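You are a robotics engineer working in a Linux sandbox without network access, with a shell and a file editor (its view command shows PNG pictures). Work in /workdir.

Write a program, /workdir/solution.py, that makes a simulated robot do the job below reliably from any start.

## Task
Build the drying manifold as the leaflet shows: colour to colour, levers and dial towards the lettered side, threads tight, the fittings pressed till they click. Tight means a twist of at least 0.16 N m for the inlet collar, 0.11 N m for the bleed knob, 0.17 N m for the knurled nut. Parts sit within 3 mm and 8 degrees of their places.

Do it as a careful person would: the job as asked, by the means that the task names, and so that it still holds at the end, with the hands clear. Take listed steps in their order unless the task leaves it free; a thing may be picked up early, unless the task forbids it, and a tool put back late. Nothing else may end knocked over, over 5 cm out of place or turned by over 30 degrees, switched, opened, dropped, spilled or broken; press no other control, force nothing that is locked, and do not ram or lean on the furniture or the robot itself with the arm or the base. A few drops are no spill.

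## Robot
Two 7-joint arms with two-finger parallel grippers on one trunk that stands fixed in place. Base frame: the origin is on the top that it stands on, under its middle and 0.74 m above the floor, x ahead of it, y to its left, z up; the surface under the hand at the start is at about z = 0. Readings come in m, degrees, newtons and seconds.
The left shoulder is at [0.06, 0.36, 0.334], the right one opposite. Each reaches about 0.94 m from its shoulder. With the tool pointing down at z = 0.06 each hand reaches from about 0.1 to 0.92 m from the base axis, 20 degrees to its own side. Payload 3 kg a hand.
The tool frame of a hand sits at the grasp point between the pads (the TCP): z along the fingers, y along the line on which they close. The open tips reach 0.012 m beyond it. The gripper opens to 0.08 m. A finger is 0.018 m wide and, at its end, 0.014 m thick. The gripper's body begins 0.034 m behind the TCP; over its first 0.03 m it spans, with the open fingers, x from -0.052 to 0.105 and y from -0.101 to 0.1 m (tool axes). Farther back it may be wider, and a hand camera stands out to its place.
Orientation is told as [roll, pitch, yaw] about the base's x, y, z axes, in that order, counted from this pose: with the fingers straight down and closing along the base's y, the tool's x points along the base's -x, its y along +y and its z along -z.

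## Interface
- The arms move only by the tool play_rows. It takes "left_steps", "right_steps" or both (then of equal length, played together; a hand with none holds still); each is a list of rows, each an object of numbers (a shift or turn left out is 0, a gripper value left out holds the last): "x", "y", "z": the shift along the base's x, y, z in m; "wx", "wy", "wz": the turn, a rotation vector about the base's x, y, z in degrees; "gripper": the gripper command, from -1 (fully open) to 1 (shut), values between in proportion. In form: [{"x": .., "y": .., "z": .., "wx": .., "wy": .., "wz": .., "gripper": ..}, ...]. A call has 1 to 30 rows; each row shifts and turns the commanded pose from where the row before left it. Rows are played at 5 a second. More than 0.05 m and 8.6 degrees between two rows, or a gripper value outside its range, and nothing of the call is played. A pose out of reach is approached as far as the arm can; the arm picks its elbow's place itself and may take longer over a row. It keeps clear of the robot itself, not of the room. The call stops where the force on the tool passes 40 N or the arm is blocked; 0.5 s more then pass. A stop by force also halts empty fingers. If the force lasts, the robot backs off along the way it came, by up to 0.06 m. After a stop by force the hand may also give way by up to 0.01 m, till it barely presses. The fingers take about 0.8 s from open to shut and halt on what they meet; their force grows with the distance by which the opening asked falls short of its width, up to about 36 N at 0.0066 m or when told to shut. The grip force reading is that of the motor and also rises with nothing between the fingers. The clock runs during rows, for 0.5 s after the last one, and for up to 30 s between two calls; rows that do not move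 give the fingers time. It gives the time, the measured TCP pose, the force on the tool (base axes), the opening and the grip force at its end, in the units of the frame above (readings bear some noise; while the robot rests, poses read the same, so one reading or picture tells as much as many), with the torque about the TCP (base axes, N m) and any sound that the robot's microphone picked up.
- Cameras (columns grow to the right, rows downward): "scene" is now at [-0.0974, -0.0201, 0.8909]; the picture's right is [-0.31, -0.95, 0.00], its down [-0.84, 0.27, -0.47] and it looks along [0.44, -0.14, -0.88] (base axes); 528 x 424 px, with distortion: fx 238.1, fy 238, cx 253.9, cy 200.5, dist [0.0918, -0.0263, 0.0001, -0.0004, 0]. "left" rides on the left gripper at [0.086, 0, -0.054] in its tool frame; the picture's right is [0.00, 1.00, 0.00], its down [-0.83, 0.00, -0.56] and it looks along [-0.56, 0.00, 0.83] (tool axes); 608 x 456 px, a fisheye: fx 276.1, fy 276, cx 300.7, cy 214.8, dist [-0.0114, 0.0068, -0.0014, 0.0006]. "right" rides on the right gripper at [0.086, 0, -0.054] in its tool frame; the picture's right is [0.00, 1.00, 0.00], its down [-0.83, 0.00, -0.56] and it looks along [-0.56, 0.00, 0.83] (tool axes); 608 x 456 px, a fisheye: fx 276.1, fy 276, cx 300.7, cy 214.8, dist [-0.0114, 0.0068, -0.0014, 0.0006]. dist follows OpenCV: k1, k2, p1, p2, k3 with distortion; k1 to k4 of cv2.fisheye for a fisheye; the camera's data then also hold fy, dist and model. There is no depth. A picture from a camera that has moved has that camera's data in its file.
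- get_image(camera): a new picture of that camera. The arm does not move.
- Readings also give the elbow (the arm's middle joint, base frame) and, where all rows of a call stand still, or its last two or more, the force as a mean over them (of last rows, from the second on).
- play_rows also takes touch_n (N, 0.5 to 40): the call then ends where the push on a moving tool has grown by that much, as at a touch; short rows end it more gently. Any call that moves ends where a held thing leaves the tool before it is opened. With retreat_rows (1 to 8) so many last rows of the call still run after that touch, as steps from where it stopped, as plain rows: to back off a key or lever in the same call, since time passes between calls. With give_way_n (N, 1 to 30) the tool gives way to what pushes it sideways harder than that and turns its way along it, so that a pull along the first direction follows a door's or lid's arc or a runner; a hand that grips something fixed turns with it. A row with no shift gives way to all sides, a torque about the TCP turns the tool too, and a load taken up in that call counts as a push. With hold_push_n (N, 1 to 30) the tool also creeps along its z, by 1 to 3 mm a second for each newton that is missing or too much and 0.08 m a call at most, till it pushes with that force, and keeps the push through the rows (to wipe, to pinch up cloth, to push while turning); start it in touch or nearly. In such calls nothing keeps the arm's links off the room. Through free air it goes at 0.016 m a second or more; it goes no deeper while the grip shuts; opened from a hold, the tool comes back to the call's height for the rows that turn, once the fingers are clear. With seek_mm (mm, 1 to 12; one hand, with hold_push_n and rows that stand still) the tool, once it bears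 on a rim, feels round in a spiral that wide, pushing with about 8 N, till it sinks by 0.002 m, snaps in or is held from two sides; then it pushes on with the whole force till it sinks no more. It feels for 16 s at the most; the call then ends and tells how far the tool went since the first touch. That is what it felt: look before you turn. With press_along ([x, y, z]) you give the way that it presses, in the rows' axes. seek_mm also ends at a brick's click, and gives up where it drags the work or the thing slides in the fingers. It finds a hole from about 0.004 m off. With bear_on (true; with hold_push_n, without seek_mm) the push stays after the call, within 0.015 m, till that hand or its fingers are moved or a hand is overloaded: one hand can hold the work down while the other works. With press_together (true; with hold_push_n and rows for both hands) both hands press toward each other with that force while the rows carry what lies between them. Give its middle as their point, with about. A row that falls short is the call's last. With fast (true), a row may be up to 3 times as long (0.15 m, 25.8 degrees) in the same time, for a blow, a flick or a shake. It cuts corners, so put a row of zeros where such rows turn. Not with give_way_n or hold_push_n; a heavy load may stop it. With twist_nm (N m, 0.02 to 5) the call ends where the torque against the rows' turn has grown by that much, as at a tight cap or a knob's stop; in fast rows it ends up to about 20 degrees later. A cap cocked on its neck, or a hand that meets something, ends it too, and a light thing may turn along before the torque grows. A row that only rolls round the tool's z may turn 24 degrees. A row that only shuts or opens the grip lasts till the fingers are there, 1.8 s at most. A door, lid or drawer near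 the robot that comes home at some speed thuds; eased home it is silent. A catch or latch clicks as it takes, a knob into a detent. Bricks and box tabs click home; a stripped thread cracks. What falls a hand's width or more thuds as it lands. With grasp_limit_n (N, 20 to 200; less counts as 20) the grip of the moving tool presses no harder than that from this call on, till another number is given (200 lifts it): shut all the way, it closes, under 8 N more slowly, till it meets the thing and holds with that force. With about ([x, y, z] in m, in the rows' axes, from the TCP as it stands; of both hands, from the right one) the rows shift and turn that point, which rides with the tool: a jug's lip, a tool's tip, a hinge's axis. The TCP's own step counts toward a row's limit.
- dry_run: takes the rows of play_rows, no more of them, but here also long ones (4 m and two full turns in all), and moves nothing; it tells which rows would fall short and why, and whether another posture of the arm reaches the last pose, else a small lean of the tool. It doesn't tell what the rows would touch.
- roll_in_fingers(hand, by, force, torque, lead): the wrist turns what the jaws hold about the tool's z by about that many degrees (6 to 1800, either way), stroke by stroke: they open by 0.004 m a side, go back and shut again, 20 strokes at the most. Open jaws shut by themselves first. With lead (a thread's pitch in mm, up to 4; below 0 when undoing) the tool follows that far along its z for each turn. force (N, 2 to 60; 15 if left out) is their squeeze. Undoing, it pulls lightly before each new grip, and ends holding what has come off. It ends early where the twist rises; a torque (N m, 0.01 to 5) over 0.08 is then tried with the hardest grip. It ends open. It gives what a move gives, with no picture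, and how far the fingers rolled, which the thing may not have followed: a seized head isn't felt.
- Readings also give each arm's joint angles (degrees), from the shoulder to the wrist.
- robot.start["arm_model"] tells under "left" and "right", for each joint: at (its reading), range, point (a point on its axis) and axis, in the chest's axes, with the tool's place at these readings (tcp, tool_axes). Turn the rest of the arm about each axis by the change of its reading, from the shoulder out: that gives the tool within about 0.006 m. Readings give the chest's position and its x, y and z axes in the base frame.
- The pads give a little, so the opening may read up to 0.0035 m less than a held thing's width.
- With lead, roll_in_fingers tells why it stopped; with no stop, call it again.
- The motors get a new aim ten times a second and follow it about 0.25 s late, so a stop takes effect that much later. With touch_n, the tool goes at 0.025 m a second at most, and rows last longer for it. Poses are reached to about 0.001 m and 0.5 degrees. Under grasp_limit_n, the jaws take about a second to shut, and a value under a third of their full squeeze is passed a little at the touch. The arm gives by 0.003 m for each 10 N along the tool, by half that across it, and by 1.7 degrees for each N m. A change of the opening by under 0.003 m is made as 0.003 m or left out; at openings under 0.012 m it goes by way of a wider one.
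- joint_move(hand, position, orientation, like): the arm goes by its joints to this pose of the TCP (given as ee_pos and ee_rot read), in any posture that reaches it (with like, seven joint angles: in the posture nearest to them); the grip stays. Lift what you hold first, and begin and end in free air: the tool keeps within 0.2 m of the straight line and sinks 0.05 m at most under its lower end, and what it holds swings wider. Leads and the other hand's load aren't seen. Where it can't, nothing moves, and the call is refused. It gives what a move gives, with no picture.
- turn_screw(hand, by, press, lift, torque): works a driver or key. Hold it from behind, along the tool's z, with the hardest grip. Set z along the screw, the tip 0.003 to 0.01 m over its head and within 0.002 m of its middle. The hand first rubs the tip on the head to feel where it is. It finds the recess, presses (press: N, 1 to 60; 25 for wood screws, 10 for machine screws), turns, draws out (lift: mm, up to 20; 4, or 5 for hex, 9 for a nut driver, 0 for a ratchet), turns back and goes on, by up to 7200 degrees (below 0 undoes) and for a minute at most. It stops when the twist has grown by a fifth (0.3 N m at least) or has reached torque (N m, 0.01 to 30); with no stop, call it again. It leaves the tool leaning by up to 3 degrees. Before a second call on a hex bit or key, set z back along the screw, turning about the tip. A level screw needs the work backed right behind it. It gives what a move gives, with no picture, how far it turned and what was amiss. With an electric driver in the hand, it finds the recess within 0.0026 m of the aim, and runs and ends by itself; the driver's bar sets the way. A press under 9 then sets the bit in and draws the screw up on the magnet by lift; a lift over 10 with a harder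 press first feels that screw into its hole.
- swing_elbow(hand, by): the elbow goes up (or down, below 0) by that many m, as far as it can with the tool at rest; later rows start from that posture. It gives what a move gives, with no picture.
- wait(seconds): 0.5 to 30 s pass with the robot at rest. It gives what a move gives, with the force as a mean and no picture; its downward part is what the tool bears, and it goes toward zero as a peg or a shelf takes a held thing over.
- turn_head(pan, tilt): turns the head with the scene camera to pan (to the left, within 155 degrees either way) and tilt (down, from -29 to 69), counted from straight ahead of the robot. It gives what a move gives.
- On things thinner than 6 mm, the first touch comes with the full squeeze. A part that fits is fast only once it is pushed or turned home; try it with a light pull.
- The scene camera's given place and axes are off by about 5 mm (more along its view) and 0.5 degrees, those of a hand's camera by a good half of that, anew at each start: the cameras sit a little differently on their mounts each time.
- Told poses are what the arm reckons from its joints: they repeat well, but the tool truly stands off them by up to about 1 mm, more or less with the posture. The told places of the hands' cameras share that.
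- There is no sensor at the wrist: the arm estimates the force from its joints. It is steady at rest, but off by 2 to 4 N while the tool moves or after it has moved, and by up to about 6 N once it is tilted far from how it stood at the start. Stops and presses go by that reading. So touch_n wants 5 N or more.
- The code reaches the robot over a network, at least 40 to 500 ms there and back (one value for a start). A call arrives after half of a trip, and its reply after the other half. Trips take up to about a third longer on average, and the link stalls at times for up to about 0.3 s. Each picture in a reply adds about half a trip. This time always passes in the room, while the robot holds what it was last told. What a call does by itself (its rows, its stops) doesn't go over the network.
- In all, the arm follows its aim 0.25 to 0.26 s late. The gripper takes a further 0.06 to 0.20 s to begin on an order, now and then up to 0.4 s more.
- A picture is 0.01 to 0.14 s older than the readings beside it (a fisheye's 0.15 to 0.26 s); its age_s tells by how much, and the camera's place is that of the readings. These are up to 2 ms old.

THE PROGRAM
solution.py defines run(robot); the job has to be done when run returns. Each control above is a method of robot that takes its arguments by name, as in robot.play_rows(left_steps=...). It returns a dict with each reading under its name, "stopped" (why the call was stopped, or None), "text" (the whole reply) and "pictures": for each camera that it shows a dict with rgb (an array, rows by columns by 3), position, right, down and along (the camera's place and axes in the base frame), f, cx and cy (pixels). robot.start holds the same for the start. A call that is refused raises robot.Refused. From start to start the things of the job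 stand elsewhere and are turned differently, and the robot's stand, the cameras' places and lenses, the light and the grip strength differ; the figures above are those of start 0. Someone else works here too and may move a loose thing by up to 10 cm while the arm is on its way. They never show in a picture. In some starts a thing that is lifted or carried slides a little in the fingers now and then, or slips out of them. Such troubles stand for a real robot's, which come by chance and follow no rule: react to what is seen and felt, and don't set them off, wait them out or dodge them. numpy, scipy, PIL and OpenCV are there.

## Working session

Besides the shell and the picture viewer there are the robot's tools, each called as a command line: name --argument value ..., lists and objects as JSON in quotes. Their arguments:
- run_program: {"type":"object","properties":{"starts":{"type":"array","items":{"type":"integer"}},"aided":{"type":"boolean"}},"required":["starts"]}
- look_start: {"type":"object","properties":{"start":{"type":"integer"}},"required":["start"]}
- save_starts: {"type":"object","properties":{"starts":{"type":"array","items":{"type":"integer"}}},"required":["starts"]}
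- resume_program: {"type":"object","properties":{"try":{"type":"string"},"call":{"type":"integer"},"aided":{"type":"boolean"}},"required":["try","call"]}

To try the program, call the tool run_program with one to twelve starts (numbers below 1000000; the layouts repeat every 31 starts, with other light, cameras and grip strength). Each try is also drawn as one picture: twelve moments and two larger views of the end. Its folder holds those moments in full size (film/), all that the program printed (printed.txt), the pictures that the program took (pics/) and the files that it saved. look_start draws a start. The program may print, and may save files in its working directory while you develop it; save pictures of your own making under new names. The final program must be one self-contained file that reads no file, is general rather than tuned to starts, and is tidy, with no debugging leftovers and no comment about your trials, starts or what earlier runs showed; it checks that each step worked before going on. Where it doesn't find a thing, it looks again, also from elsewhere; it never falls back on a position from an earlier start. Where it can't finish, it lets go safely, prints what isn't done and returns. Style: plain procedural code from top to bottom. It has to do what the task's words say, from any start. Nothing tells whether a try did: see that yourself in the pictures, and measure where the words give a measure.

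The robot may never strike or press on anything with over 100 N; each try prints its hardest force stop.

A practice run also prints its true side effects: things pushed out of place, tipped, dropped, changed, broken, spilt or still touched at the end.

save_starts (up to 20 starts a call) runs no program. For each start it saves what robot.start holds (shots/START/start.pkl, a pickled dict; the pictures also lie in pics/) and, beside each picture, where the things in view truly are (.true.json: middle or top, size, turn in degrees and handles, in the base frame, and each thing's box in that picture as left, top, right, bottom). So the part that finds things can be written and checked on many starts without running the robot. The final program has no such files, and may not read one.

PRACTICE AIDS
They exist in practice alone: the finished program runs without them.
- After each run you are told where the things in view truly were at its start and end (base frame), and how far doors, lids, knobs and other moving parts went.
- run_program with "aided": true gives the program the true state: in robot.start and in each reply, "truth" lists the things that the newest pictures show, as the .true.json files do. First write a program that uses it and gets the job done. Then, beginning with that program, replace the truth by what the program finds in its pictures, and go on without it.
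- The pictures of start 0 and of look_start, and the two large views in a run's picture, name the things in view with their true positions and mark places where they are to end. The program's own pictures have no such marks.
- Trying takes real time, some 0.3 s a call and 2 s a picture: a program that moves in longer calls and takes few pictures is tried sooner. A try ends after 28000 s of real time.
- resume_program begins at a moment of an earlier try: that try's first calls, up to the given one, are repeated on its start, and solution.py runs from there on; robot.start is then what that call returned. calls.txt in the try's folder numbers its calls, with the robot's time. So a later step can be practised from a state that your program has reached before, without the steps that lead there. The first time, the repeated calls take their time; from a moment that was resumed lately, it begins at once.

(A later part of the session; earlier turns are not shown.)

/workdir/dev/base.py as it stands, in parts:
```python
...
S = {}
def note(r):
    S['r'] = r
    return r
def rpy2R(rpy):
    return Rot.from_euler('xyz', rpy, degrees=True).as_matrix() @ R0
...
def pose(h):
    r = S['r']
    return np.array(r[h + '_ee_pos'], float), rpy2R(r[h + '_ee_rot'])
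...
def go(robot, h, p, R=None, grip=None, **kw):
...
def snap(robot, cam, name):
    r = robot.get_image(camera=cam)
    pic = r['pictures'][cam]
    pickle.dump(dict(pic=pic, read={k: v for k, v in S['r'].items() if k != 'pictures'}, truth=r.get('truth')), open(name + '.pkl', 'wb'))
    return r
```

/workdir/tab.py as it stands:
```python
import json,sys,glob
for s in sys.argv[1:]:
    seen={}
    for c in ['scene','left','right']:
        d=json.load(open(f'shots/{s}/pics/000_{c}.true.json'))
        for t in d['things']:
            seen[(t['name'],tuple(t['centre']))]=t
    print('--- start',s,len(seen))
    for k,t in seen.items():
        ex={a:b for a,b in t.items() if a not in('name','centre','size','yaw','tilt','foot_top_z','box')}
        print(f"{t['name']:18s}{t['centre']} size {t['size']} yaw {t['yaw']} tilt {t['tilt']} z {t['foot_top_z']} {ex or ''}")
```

View /tmp/a.png

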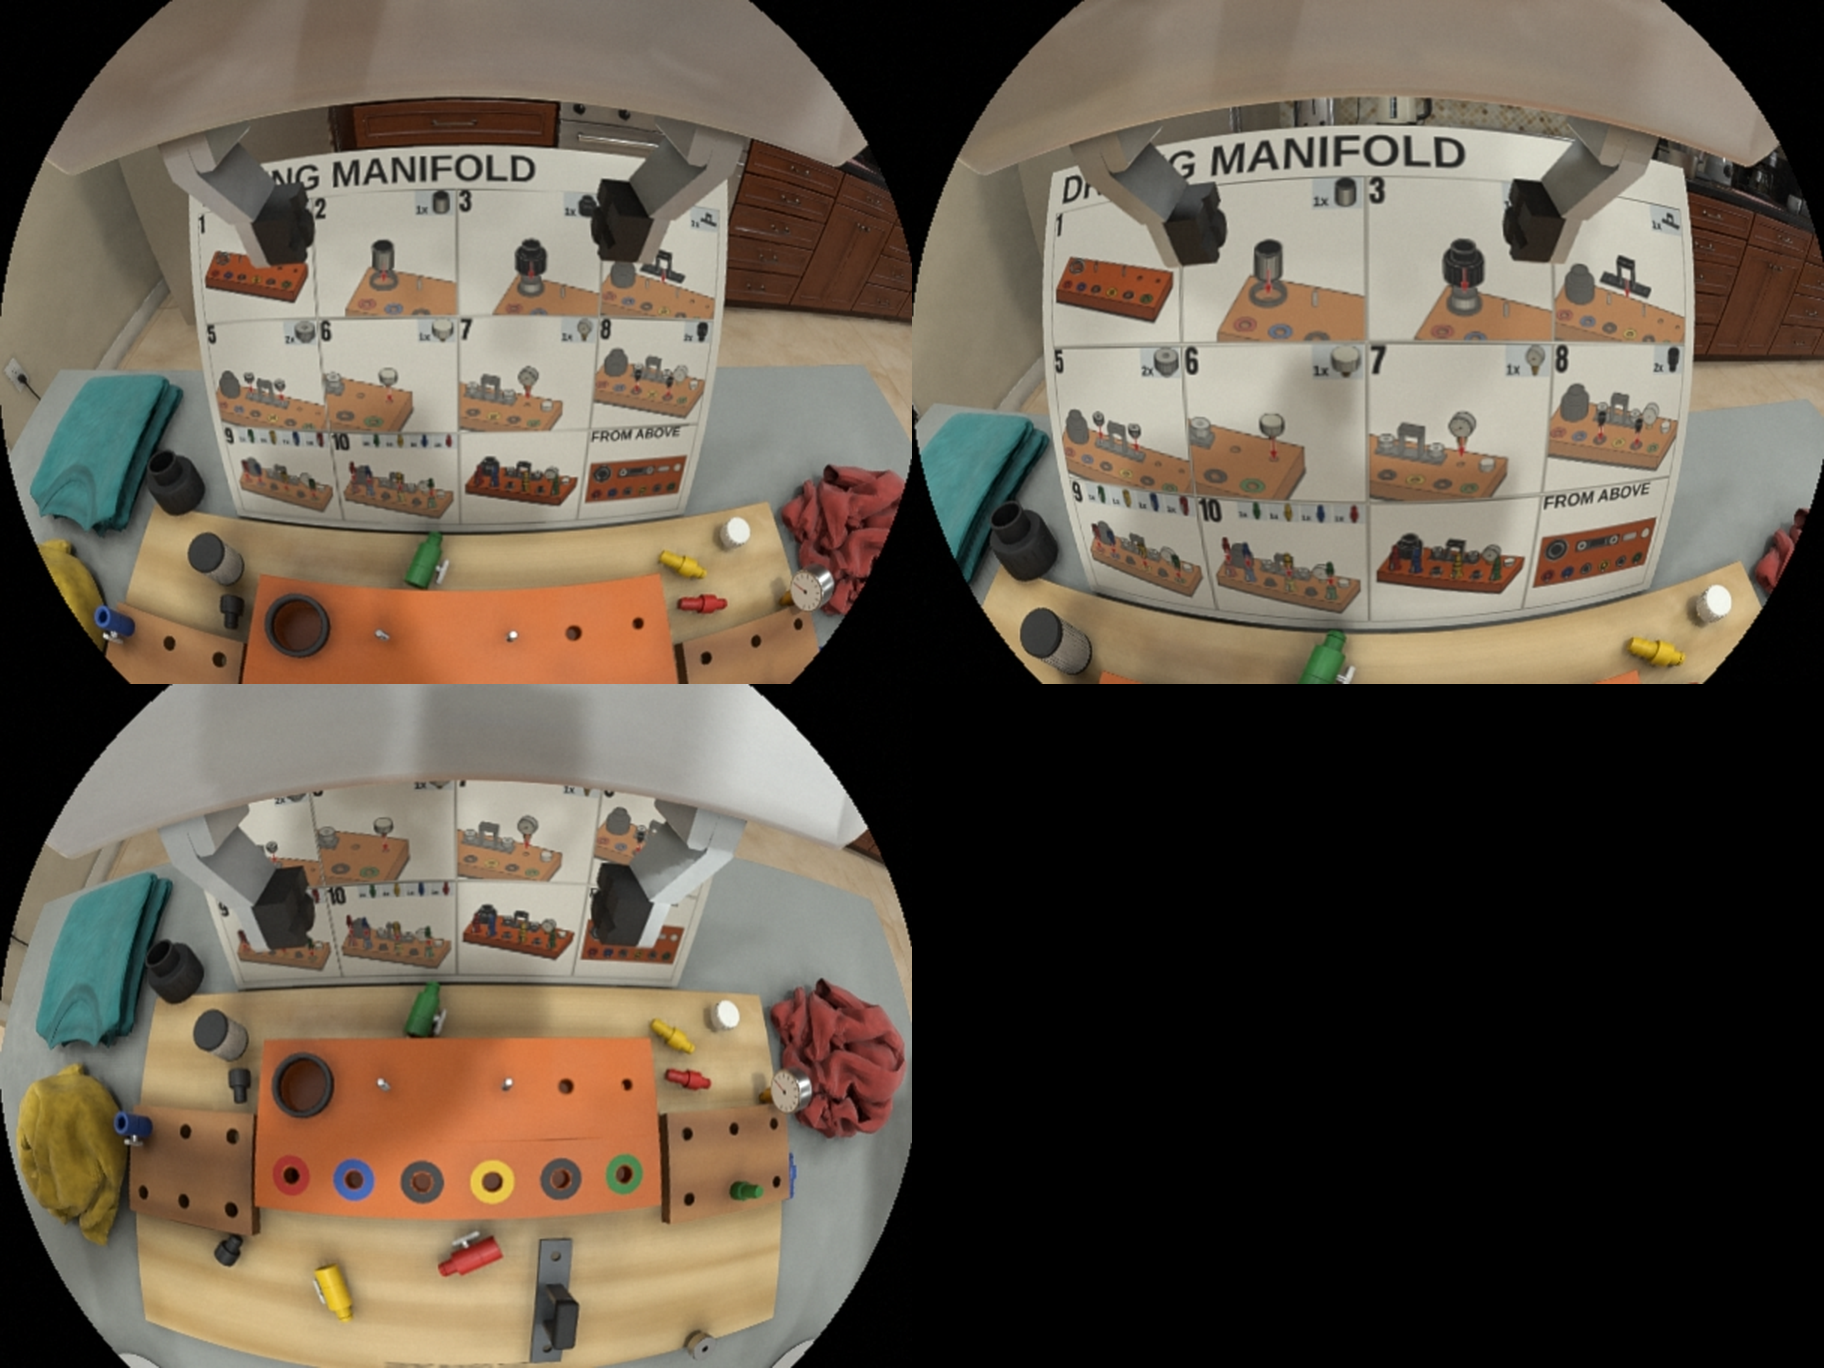

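```bash
cd /workdir && cat >> dev/base.py <<'E'
CAMP = np.array([0.086, 0, -0.054])
CAMR = np.array([[0, 1, 0], [-0.8272, 0, -0.5619], [-0.5619, 0, 0.8272]]).T
def tool_for_view(target, dist, yaw, pitch):
    R = rpy2R([0, pitch, yaw])
    along = R @ CAMR[:, 2]
    cam = np.array(target) - dist * along
    return cam - R @ CAMP, R
def project(pic, P):
    P = np.asarray(P, float)
    M = np.stack([pic['right'], pic['down'], pic['along']])
    Q = (P - pic['position']) @ M.T
    k = pic['dist']
    if pic['model'] == 'fisheye':
        r = np.hypot(Q[..., 0], Q[..., 1]) + 1e-12
        th = np.arctan2(r, Q[..., 2]); t2 = th * th
        s = th * (1 + t2 * (k[0] + t2 * (k[1] + t2 * (k[2] + t2 * k[3])))) / r
        return np.stack([pic['cx'] + pic['f'] * s * Q[..., 0], pic['cy'] + pic['fy'] * s * Q[..., 1]], -1)
    x = Q[..., 0] / Q[..., 2]; y = Q[..., 1] / Q[..., 2]; r2 = x * x + y * y
    g = 1 + r2 * (k[0] + r2 * (k[1] + r2 * k[4]))
    return np.stack([pic['cx'] + pic['f'] * (x * g + 2 * k[2] * x * y + k[3] * (r2 + 2 * x * x)), pic['cy'] + pic['fy'] * (y * g + k[2] * (r2 + 2 * y * y) + 2 * k[3] * x * y)], -1)
def rays(pic, uv):
    uv = np.asarray(uv, float)
    x = (uv[..., 0] - pic['cx']) / pic['f']; y = (uv[..., 1] - pic['cy']) / pic['fy']
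    k = pic['dist']; rd = np.hypot(x, y) + 1e-12; th = rd.copy()
    for _ in range(6):
        t2 = th * th
        th = rd / (1 + t2 * (k[0] + t2 * (k[1] + t2 * (k[2] + t2 * k[3]))))
    d = np.stack([np.sin(th) * x / rd, np.sin(th) * y / rd, np.cos(th)], -1)
    return d @ np.stack([pic['right'], pic['down'], pic['along']])
def plane_view(pic, centre, u, v, half, res):
    n = int(round(2 * half[0] / res)); m = int(round(2 * half[1] / res))
    a = (np.arange(n) - (n - 1) / 2) * res; b = (np.arange(m) - (m - 1) / 2) * res
    P = np.array(centre) + a[None, :, None] * np.array(u) + b[:, None, None] * np.array(v)
    uv = project(pic, P).astype(np.float32)
    return cv2.remap(pic['rgb'], uv[..., 0], uv[..., 1], cv2.INTER_CUBIC)
def zoom(pic, target, half, res, up=(0, 0, 1)):
    d = np.array(target) - pic['position']; d /= np.linalg.norm(d)
    u = np.cross(d, up); u /= np.linalg.norm(u); v = np.cross(d, u)
    return plane_view(pic, target, u, v, half, res)
def load(p):
    return pickle.load(open(p, 'rb'))
def save(p, im):
    cv2.imwrite(p, np.ascontiguousarray(im[..., ::-1]))
def tile(ims, cols):
    h = max(i.shape[0] for i in ims); w = max(i.shape[1] for i in ims)
    out = np.zeros((h * ((len(ims) + cols - 1) // cols), w * cols, 3), np.uint8)
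    for k, i in enumerate(ims):
        out[(k // cols) * h:(k // cols) * h + i.shape[0], (k % cols) * w:(k % cols) * w + i.shape[1]] = i
    return out
E
cat > /tmp/t.py <<'E'
import sys; sys.path.insert(0,'/workdir/dev')
from base import *
a=load('runs/004_start1/a0.pkl')['pic']; b=load('runs/004_start1/a1.pkl')['pic']
def px(x,y,off): return [607-( (x-off)/1.5-0.5+1/3), 455-(y/1.5-0.5+1/3)]
def tri(pa,pb):
    A=np.zeros((3,3));B=np.zeros(3)
    for pic,p in ((a,pa),(b,pb)):
        d=rays(pic,p); M=np.eye(3)-np.outer(d,d); A+=M;B+=M@pic['position']
    return np.linalg.solve(A,B)
print(tri(px(458,190,0),px(1366,176,912)))
print(tri(px(458,318,0),px(1366,343,912)))
print(tri(px(460,521,0),px(1369,620,912)))
print(tri(px(243,514,0),px(1091,593,912)))
print(tri(px(685,515,0),px(1649,590,912)))
print(tri(px(728,178,0),px(1683,171,912)))
E
python3 /tmp/t.py
```

```text
[0.66260668 0.02181179 0.23318043]
[0.60954122 0.02174367 0.16707869]
[0.54034458 0.02073775 0.00109638]
[0.52281534 0.20748907 0.02753183]
[ 0.54119575 -0.2090908  -0.02753943]
[ 0.68160163 -0.18604841  0.2574023 ]
```

```bash
cd /workdir && cat > solution.py <<'E'
import sys
sys.path.insert(0, '/workdir/dev')
from base import *
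def run(robot):
    note(robot.start)
    go(robot, 'left', [0.40, 0.25, 0.35], rpy2R([0,0,0]))
    go(robot, 'right', [0.35, -0.45, 0.35], rpy2R([0,0,0]))
    # leaflet close-ups
    k = 0
    for tgt in ([0.565,0.17,0.05],[0.565,0.07,0.05],[0.565,-0.03,0.05],[0.565,-0.13,0.05],[0.6,0.12,0.12],[0.6,-0.08,0.12],[0.64,0.12,0.2],[0.64,-0.08,0.2]):
        p, R = tool_for_view(tgt, 0.15, 0, -10)
        go(robot, 'left', p, R); snap(robot, 'left', f'leaf{k}'); k += 1
    # front of the block
    for k, y in enumerate((0.1, -0.06)):
        p, R = tool_for_view([0.345, y, 0.03], 0.18, 0, -20)
        go(robot, 'left', [0.35, y, 0.25], R)
        go(robot, 'left', p, R); snap(robot, 'left', f'front{k}')
    # top views
    k = 0
    for x, y in ((0.42,0.12),(0.42,0.02),(0.42,-0.08),(0.28,0.0),(0.28,0.15),(0.42,0.27)):
        p, R = tool_for_view([x, y, 0.04], 0.16, 0, 34)
        go(robot, 'left', p, R); snap(robot, 'left', f'top{k}'); k += 1
    # gripper portraits
    go(robot, 'left', [0.38, 0.12, 0.30], rpy2R([0,0,0]))
    p, R = tool_for_view([0.38, 0.12, 0.36], 0.30, 90, -56)
    go(robot, 'right', [0.38, -0.2, 0.35], rpy2R([0,0,90]))
    go(robot, 'right', p, R); snap(robot, 'right', 'grip0')
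    go(robot, 'left', [0.38, 0.12, 0.30], rpy2R([0,0,90])); snap(robot, 'right', 'grip1')
    go(robot, 'left', [0.38, 0.12, 0.30], rpy2R([0,0,0]), grip=0.5)
    go(robot, 'left', [0.38, 0.12, 0.30], rpy2R([0,0,-90])); snap(robot, 'right', 'grip2')
    go(robot, 'left', [0.38, 0.12, 0.30], rpy2R([0,0,0]), grip=1); snap(robot, 'right', 'grip3')
    snap(robot, 'left', 'shut')
    print(S['r']['text'])
E
```

```text
(no output)
```

run_program --starts '[1]' --aided true

```text
start 1: the program ran to its end; ended at 57 s after 48 calls; force stops 0; side effects: none; picture: runs/005_start1/film.png
truly, at the start (base frame, m): manifold block middle [0.405, 0.02, 0.04], turned -90.0 degrees; pleated filter middle [0.478, 0.225, 0.03], turned -90.0 degrees; hanging eye middle [0.26, -0.054, 0.037], turned 177.0 degrees; inlet collar middle [0.55, 0.305, 0.03], turned -94.0 degrees; knurled nut middle [0.192, -0.196, 0.019], turned -31.0 degrees; knurled nut middle [0.139, -0.099, 0.01], turned 159.0 degrees; bleed knob middle [0.496, -0.226, 0.022], turned 118.0 degrees; pressure gauge middle [0.42, -0.274, 0.042], turned -170.0 degrees; blanking stopper middle [0.295, 0.212, 0.019], turned -126.0 degrees; blanking stopper middle [0.436, 0.206, 0.019], turned -82.0 degrees; red valve middle [0.308, 0.013, 0.017], turned 24.0 degrees; blue valve middle [0.389, 0.31, 0.036], turned -90.0 degrees; yellow valve middle [0.268, 0.12, 0.017], turned 109.0 degrees; green valve middle [0.501, 0.043, 0.017], turned -109.0 degrees; red hose tail middle [0.44, -0.181, 0.017], turned 167.0 degrees; blue hose tail middle [0.338, -0.308, 0.009], turned 178.0 degrees
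truly, at the end (base frame, m): manifold block middle [0.405, 0.02, 0.04], turned -90.0 degrees; pleated filter middle [0.478, 0.225, 0.03], turned -90.0 degrees; hanging eye middle [0.26, -0.054, 0.037], turned 177.0 degrees; inlet collar middle [0.55, 0.305, 0.03], turned -94.0 degrees; knurled nut middle [0.192, -0.196, 0.019], turned -31.0 degrees; knurled nut middle [0.139, -0.099, 0.01], turned 159.0 degrees; bleed knob middle [0.496, -0.226, 0.022], turned 118.0 degrees; pressure gauge middle [0.42, -0.274, 0.042], turned -170.0 degrees; blanking stopper middle [0.295, 0.212, 0.019], turned -126.0 degrees; blanking stopper middle [0.436, 0.206, 0.019], turned -82.0 degrees; red valve middle [0.308, 0.013, 0.017], turned 24.0 degrees; blue valve middle [0.389, 0.31, 0.036], turned -90.0 degrees; yellow valve middle [0.268, 0.12, 0.017], turned 109.0 degrees; green valve middle [0.501, 0.043, 0.017], turned -109.0 degrees; red hose tail middle [0.44, -0.181, 0.017], turned 167.0 degrees; blue hose tail middle [0.338, -0.308, 0.009], turned 178.0 degrees
t: 56.3
left_ee_pos: [0.3804, 0.1204, 0.3]
left_ee_rot: [-0.2, 0.0, -0.1]
left_ft_force: [0.9, 0.0, -1.8]
left_moment: [0.11, -0.02, 0.02]
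left_width: 0.0
left_grasp_force: 32.7
left_joint angles: [-21.1, -40.3, 53.8, 146.1, 35.3, 65.2, 8.4]
left_elbow: [-0.0719, 0.238, 0.6058]
right_ee_pos: [0.3799, -0.088, 0.4005]
right_ee_rot: [0.3, -56.1, 89.9]
right_ft_force: [-0.6, -1.3, -0.1]
right_moment: [0.02, -0.29, -0.03]
right_width: 0.0799
right_grasp_force: 0.0
right_joint angles: [62.5, -43.6, -31.4, 156.7, 43.4, 36.3, -87.7]
right_elbow: [0.0211, -0.528, 0.6109]
left joints allow a turn about the tool's z of: [240.0, -120.0]
chest position: [0.0, 0.0, 0.334]
chest axes: [[1.0, 0.0, 0.0], [0.0, 1.0, 0.0], [0.0, 0.0, 1.0]]
head pan, tilt: [-4.8, 64.5]
```

```bash
cd /workdir; cat > /tmp/t.py <<'E'
import sys; sys.path.insert(0,'/workdir/dev')
from base import *
D='runs/005_start1/'
v=np.array([-0.122,0,-0.232]); v/=np.linalg.norm(v)
ims=[]
for k,tgt in enumerate(([0.565,0.17,0.05],[0.565,0.07,0.05],[0.565,-0.03,0.05],[0.565,-0.13,0.05],[0.6,0.12,0.12],[0.6,-0.08,0.12])):
    p=load(D+f'leaf{k}.pkl')['pic']
    if k<4: ims.append(plane_view(p,tgt,[0,-1,0],v,(0.06,0.05),0.00025))
    else: ims.append(plane_view(p,tgt,[0,-1,0],v,(0.12,0.05),0.00025))
im=np.vstack([np.hstack(ims[:4]),np.hstack(ims[4:])])
save('/tmp/a.png',im)
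ims=[load(D+f'{n}.pkl')['pic']['rgb'][::-1,::-1] for n in ('grip0','grip1','grip2','grip3','front0','shut')]
save('/tmp/b.png',tile(ims,3))
E
python3 /tmp/t.py
```

```text
(no output)
```

View /tmp/a.png

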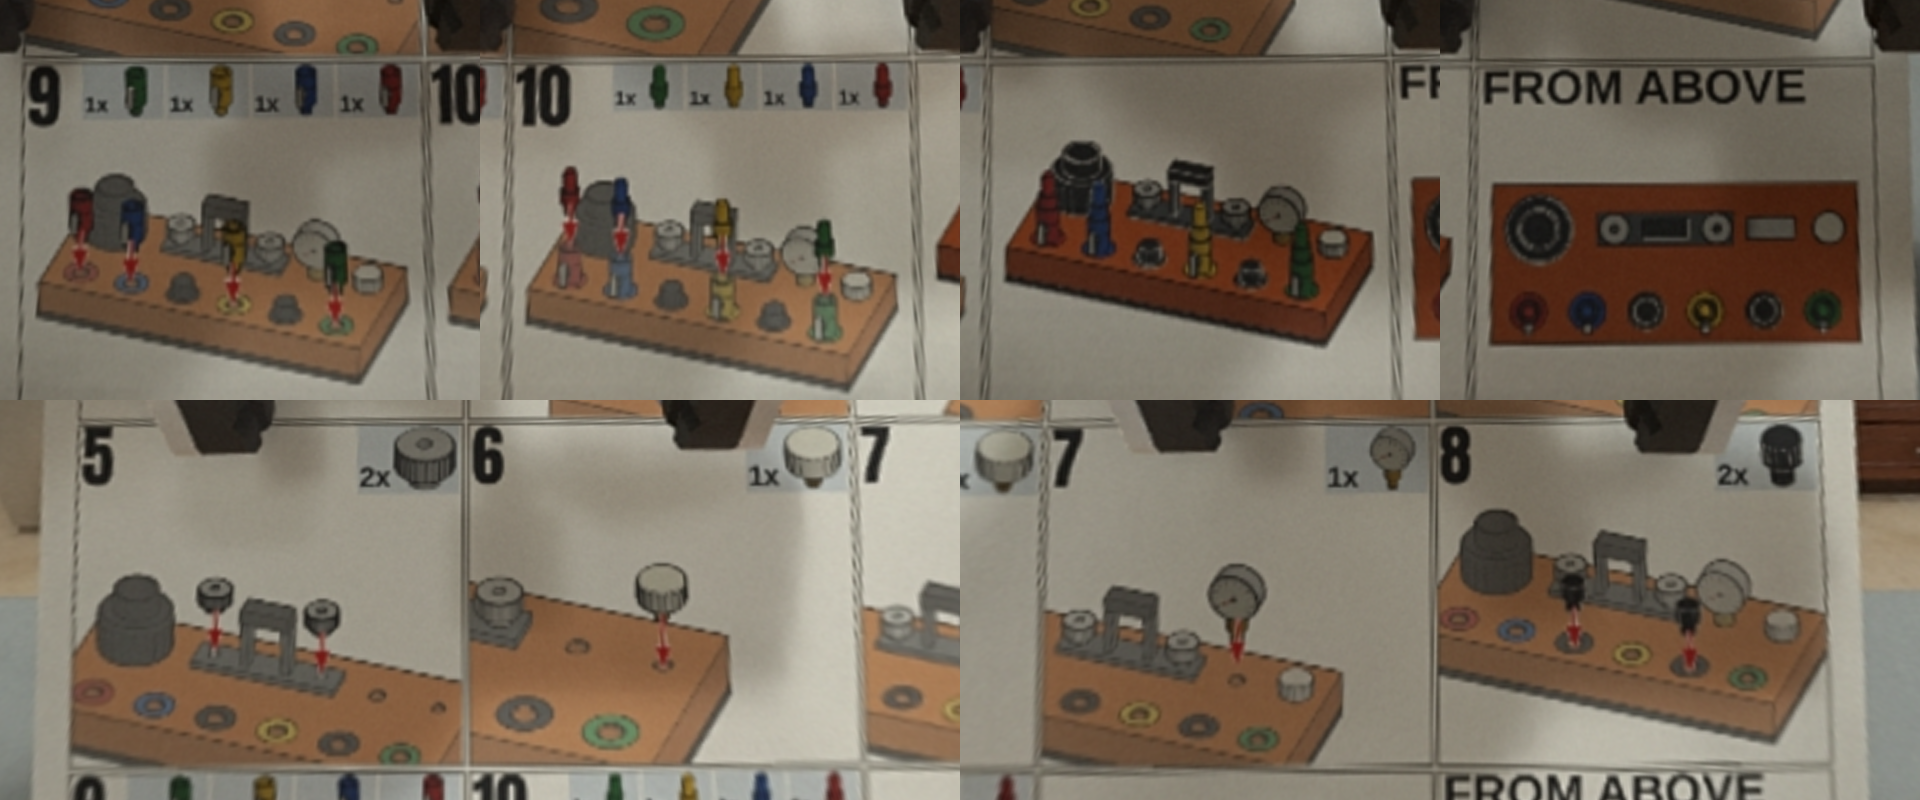

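View /tmp/b.png

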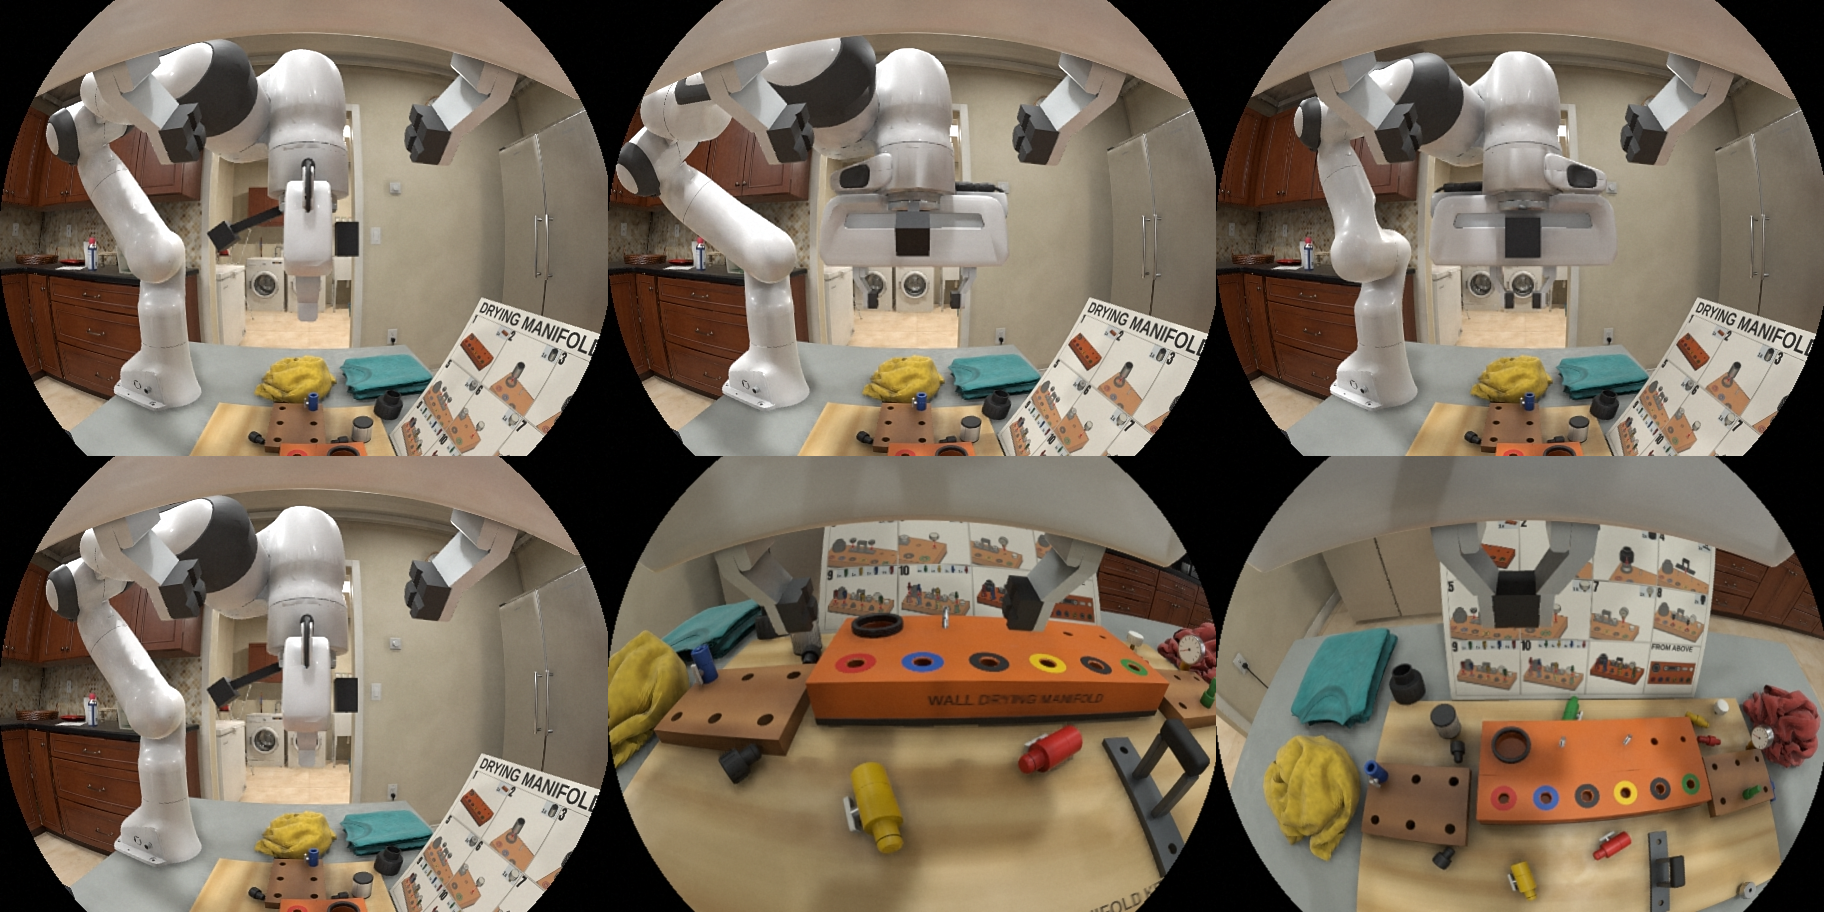

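```bash
cd /workdir; cat >> dev/base.py <<'E'
def grid(im, half, res, step=0.01, c=(0, 0), sg=(1, 1)):
    im = np.ascontiguousarray(im).copy(); h, w = im.shape[:2]
    ov = im.copy()
    for ax, n in ((0, w), (1, h)):
        lo = c[ax] - half[ax]; hi = c[ax] + half[ax]
        for g in np.arange(np.ceil(lo / step), np.floor(hi / step) + 1) * step:
            p = int(round(sg[ax] * (g - c[ax]) / res + (n - 1) / 2))
            if ax == 0:
                cv2.line(ov, (p, 0), (p, h), (0, 255, 255), 1); cv2.putText(im, f'{g*1000:.0f}', (p + 1, 10), 0, 0.35, (255, 255, 0), 1); cv2.putText(ov, f'{g*1000:.0f}', (p + 1, 10), 0, 0.35, (255, 255, 0), 1)
            else:
                cv2.line(ov, (0, p), (w, p), (0, 255, 255), 1); cv2.putText(im, f'{g*1000:.0f}', (1, p - 1), 0, 0.35, (255, 255, 0), 1); cv2.putText(ov, f'{g*1000:.0f}', (1, p - 1), 0, 0.35, (255, 255, 0), 1)
    return cv2.addWeighted(im, 0.7, ov, 0.3, 0)
E
cat > /tmp/t.py <<'E'
import sys; sys.path.insert(0,'/workdir/dev')
from base import *
D='runs/005_start1/'
ims=[]
for n in ('grip0','grip1'):
    p=load(D+f'{n}.pkl')['pic']
    ims.append(grid(plane_view(p,[0.38,0.12,0.39],[1,0,0],[0,0,-1],(0.13,0.12),0.00033),(0.13,0.12),0.00033,0.02,(0,0.09),(1,-1)))
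save('/tmp/a.png',tile(ims,2))
ims=[]
for n,y in (('top0',0.10),('top2',-0.06)):
    p=load(D+f'{n}.pkl')['pic']
    ims.append(grid(plane_view(p,[0.405,y,0.045],[0,-1,0],[-1,0,0],(0.09,0.08),0.0002),(0.09,0.08),0.0002,0.01,(y-0.02,0),(-1,-1)))
save('/tmp/b.png',tile(ims,2))
E
python3 /tmp/t.py
```

```text
(no output)
```

View /tmp/a.png

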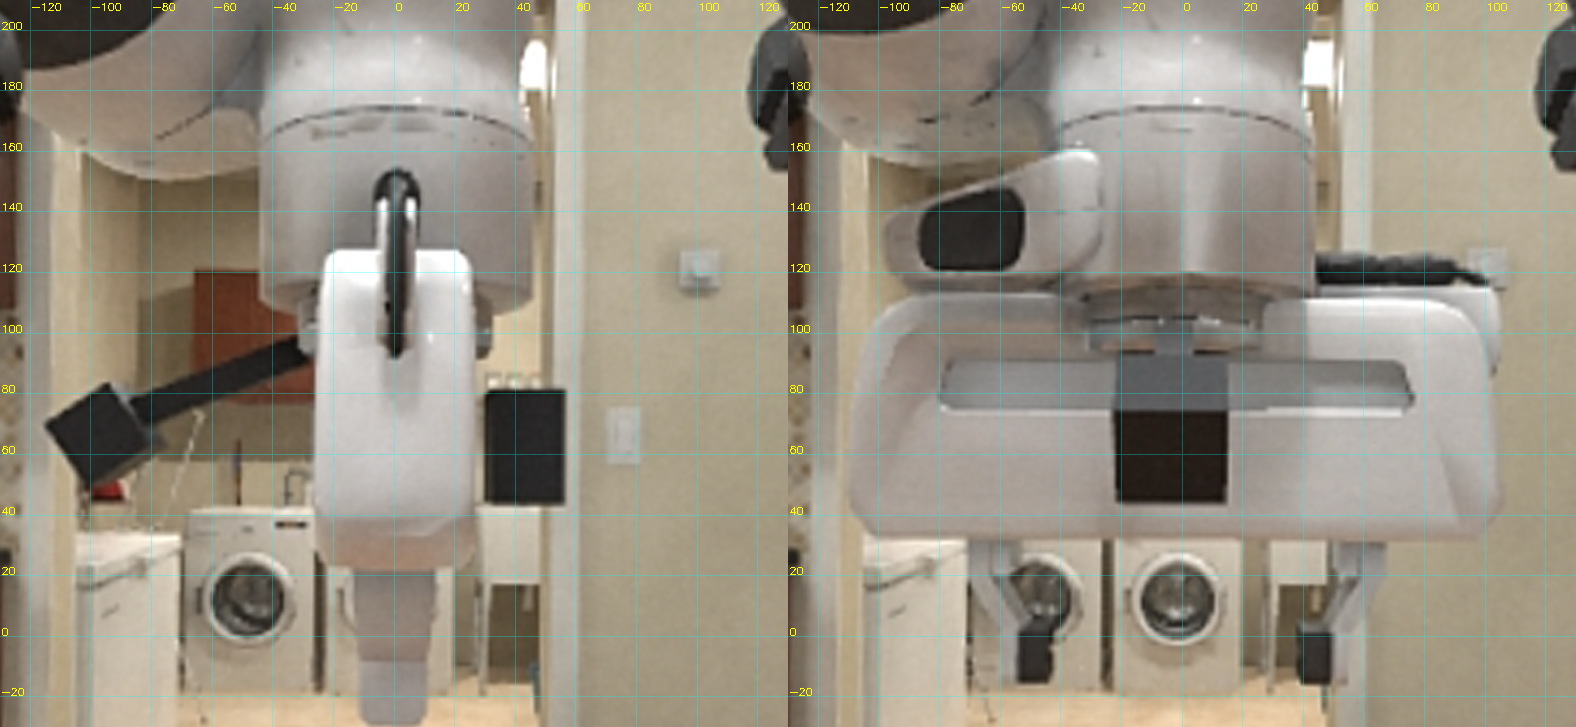

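View /tmp/b.png

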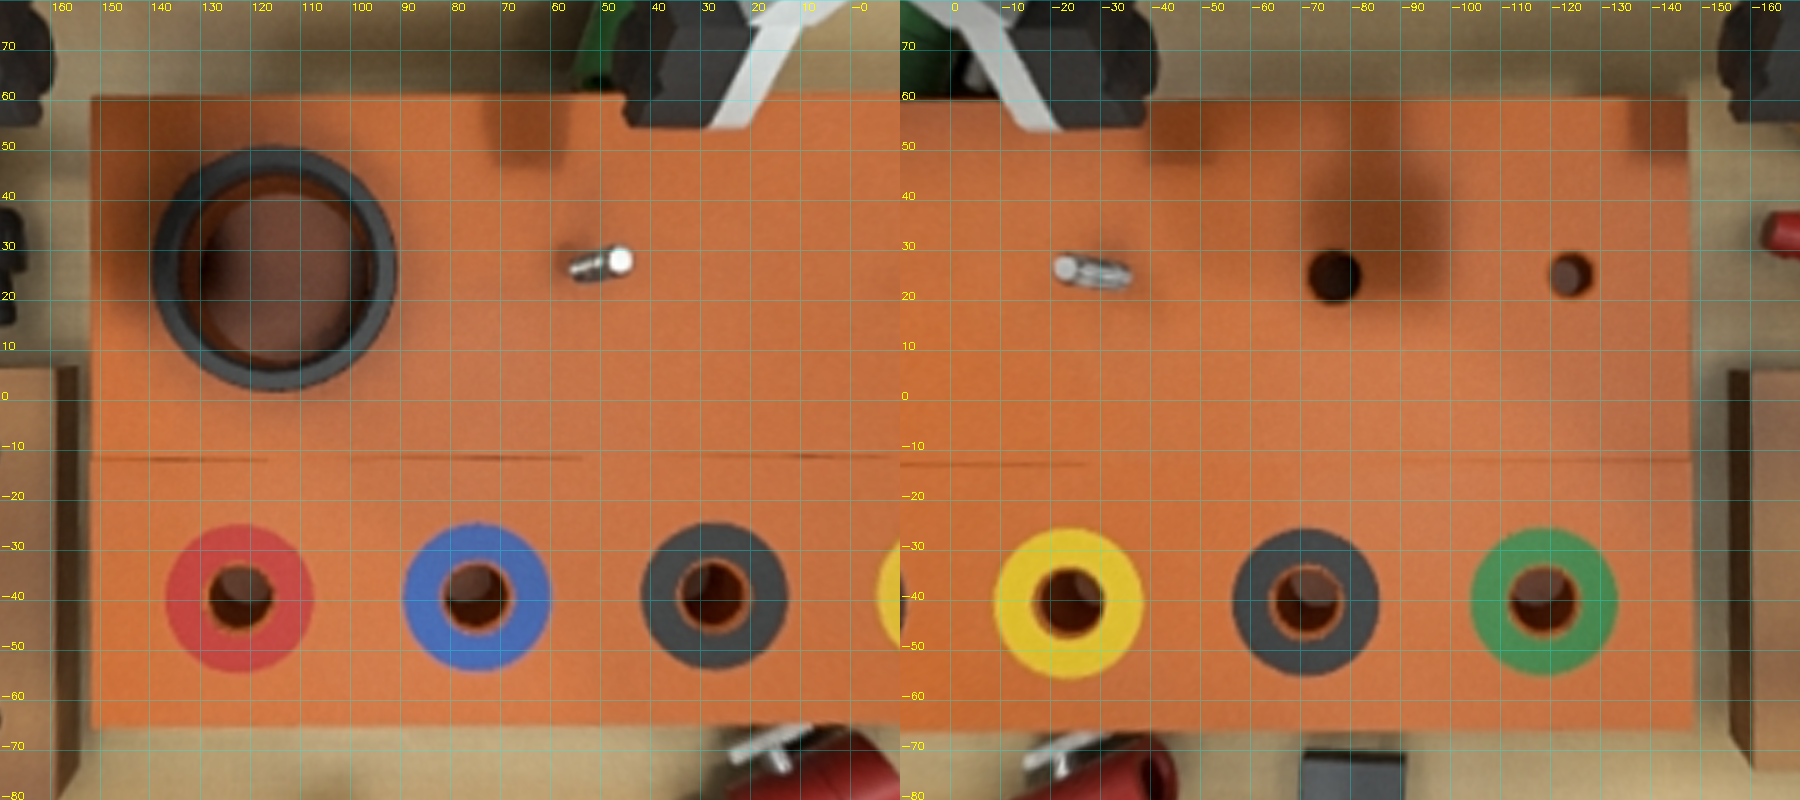

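```bash
cd /workdir
cat > solution.py <<'E'
import sys
sys.path.insert(0, '/workdir/dev')
from base import *
def run(robot):
    note(robot.start)
    go(robot, 'left', [0.40, 0.25, 0.35], rpy2R([0,0,0]))
    go(robot, 'right', [0.35, -0.5, 0.35], rpy2R([0,0,0]))
    for tgt, rpy in (([0.2,-0.4,0.02],[0,0,0]),([0.15,-0.43,0.02],[0,30,0]),([0.4,0.5,0.02],[0,0,0]),([0.4,-0.3,0.05],[0,0,170])):
        p0, Rn = pose('right')
        d = np.array(tgt) - p0; w = Rot.from_matrix(rpy2R(rpy) @ Rn.T).as_rotvec(degrees=True)
        r = robot.dry_run(right_steps=[dict(x=d[0], y=d[1], wx=w[0], wy=w[1], wz=w[2]), dict(z=d[2])])
        print({k: v for k, v in r.items() if k not in ('truth','text')}); print(r['text'])
    k = 0
    for yaw, pitch in ((0,34),(0,0),(-45,15),(-90,15),(-135,15),(-180,15),(-90,40),(0,15),(60,15)):
        p, R = tool_for_view([0.37, 0.02, 0.045], 0.2, yaw, pitch)
        go(robot, 'left', p, R); snap(robot, 'left', f'cal{k}'); k += 1
    def view(h, name, tgt, dist, yaw, pitch):
        p, R = tool_for_view(tgt, dist, yaw, pitch)
        p0, _ = pose(h)
        go(robot, h, [p0[0], p0[1], 0.2]); go(robot, h, [p[0], p[1], 0.2], R); go(robot, h, p, R); snap(robot, h, name)
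    view('left', 'v0', [0.268,0.12,0.019], 0.13, 0, 34)
    view('left', 'v1', [0.268,0.12,0.019], 0.14, -70, -5)
    view('left', 'v2', [0.295,0.212,0.019], 0.13, 0, 34)
    view('left', 'v3', [0.389,0.31,0.04], 0.15, -90, -22)
    view('left', 'v4', [0.389,0.31,0.04], 0.15, 0, -22)
    view('left', 'v5', [0.478,0.225,0.03], 0.17, -60, -20)
    view('left', 'v6', [0.55,0.305,0.03], 0.17, 0, -15)
    view('left', 'v7', [0.26,-0.054,0.03], 0.17, -90, -22)
    view('left', 'v8', [0.26,-0.054,0.03], 0.17, 0, 34)
    view('left', 'v9', [0.43,0.10,0.05], 0.17, 0, -28)
    go(robot, 'left', [0.40, 0.35, 0.35], rpy2R([0,0,0]))
    view('right', 'w0', [0.45,-0.19,0.018], 0.15, 0, 30)
    view('right', 'w1', [0.42,-0.274,0.04], 0.17, 0, -20)
    view('right', 'w2', [0.42,-0.274,0.04], 0.17, 90, -15)
    view('right', 'w3', [0.496,-0.226,0.022], 0.18, 45, -15)
    view('right', 'w4', [0.338,-0.222,0.035], 0.15, 0, -20)
    view('right', 'w5', [0.36,-0.22,0.025], 0.17, 0, 34)
    view('right', 'w6', [0.192,-0.196,0.019], 0.15, 130, -20)
    view('right', 'w7', [0.192,-0.196,0.019], 0.14, 130, 30)
E
```

```text
(no output)
```

run_program --starts '[1]'

```text
start 1: the program ran to its end; ended at 123 s after 97 calls; force stops 0; side effects: none; picture: runs/006_start1/film.png
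truly, at the start (base frame, m): manifold block middle [0.405, 0.02, 0.04], turned -90.0 degrees; pleated filter middle [0.478, 0.225, 0.03], turned -90.0 degrees; hanging eye middle [0.26, -0.054, 0.037], turned 177.0 degrees; inlet collar middle [0.55, 0.305, 0.03], turned -94.0 degrees; knurled nut middle [0.192, -0.196, 0.019], turned -31.0 degrees; knurled nut middle [0.139, -0.099, 0.01], turned 159.0 degrees; bleed knob middle [0.496, -0.226, 0.022], turned 118.0 degrees; pressure gauge middle [0.42, -0.274, 0.042], turned -170.0 degrees; blanking stopper middle [0.295, 0.212, 0.019], turned -126.0 degrees; blanking stopper middle [0.436, 0.206, 0.019], turned -82.0 degrees; red valve middle [0.308, 0.013, 0.017], turned 24.0 degrees; blue valve middle [0.389, 0.31, 0.036], turned -90.0 degrees; yellow valve middle [0.268, 0.12, 0.017], turned 109.0 degrees; green valve middle [0.501, 0.043, 0.017], turned -109.0 degrees; red hose tail middle [0.44, -0.181, 0.017], turned 167.0 degrees; blue hose tail middle [0.338, -0.308, 0.009], turned 178.0 degrees
truly, at the end (base frame, m): manifold block middle [0.405, 0.02, 0.04], turned -90.0 degrees; pleated filter middle [0.478, 0.225, 0.03], turned -90.0 degrees; hanging eye middle [0.26, -0.054, 0.037], turned 177.0 degrees; inlet collar middle [0.55, 0.305, 0.03], turned -94.0 degrees; knurled nut middle [0.192, -0.196, 0.019], turned -31.0 degrees; knurled nut middle [0.139, -0.099, 0.01], turned 159.0 degrees; bleed knob middle [0.496, -0.226, 0.022], turned 118.0 degrees; pressure gauge middle [0.42, -0.274, 0.042], turned -170.0 degrees; blanking stopper middle [0.295, 0.212, 0.019], turned -126.0 degrees; blanking stopper middle [0.436, 0.206, 0.019], turned -82.0 degrees; red valve middle [0.308, 0.013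, 0.017], turned 24.0 degrees; blue valve middle [0.389, 0.31, 0.036], turned -90.0 degrees; yellow valve middle [0.268, 0.12, 0.017], turned 109.0 degrees; green valve middle [0.501, 0.043, 0.017], turned -109.0 degrees; red hose tail middle [0.44, -0.181, 0.017], turned 167.0 degrees; blue hose tail middle [0.338, -0.308, 0.009], turned 178.0 degrees
{'stopped': None, 'right hand would fall short': "row 2 (row 2: the arm would meet the robot's body; short by 0.313 m and 0.0 degrees; no clear posture reaches the last pose from here)", 'pictures': {}}
right hand would fall short: row 2 (row 2: the arm would meet the robot's body; short by 0.313 m and 0.0 degrees; no clear posture reaches the last pose from here)
{'stopped': None, 'right hand would fall short': "row 2 (row 2: the arm would meet the robot's body; short by 0.274 m and 0.0 degrees; no clear posture reaches the last pose from here)", 'pictures': {}}
right hand would fall short: row 2 (row 2: the arm would meet the robot's body; short by 0.274 m and 0.0 degrees; no clear posture reaches the last pose from here)
{'stopped': None, 'right hand would fall short': 'row 1, 2 (row 1: the arm would meet the other arm; short by 0.356 m and 0.0 degrees; no clear posture reaches the last pose from here)', 'pictures': {}}
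right hand would fall short: row 1, 2 (row 1: the arm would meet the other arm; short by 0.356 m and 0.0 degrees; no clear posture reaches the last pose from here)
{'stopped': None, 'every row is in reach': '', 'pictures': {}}
every row is in reach
```

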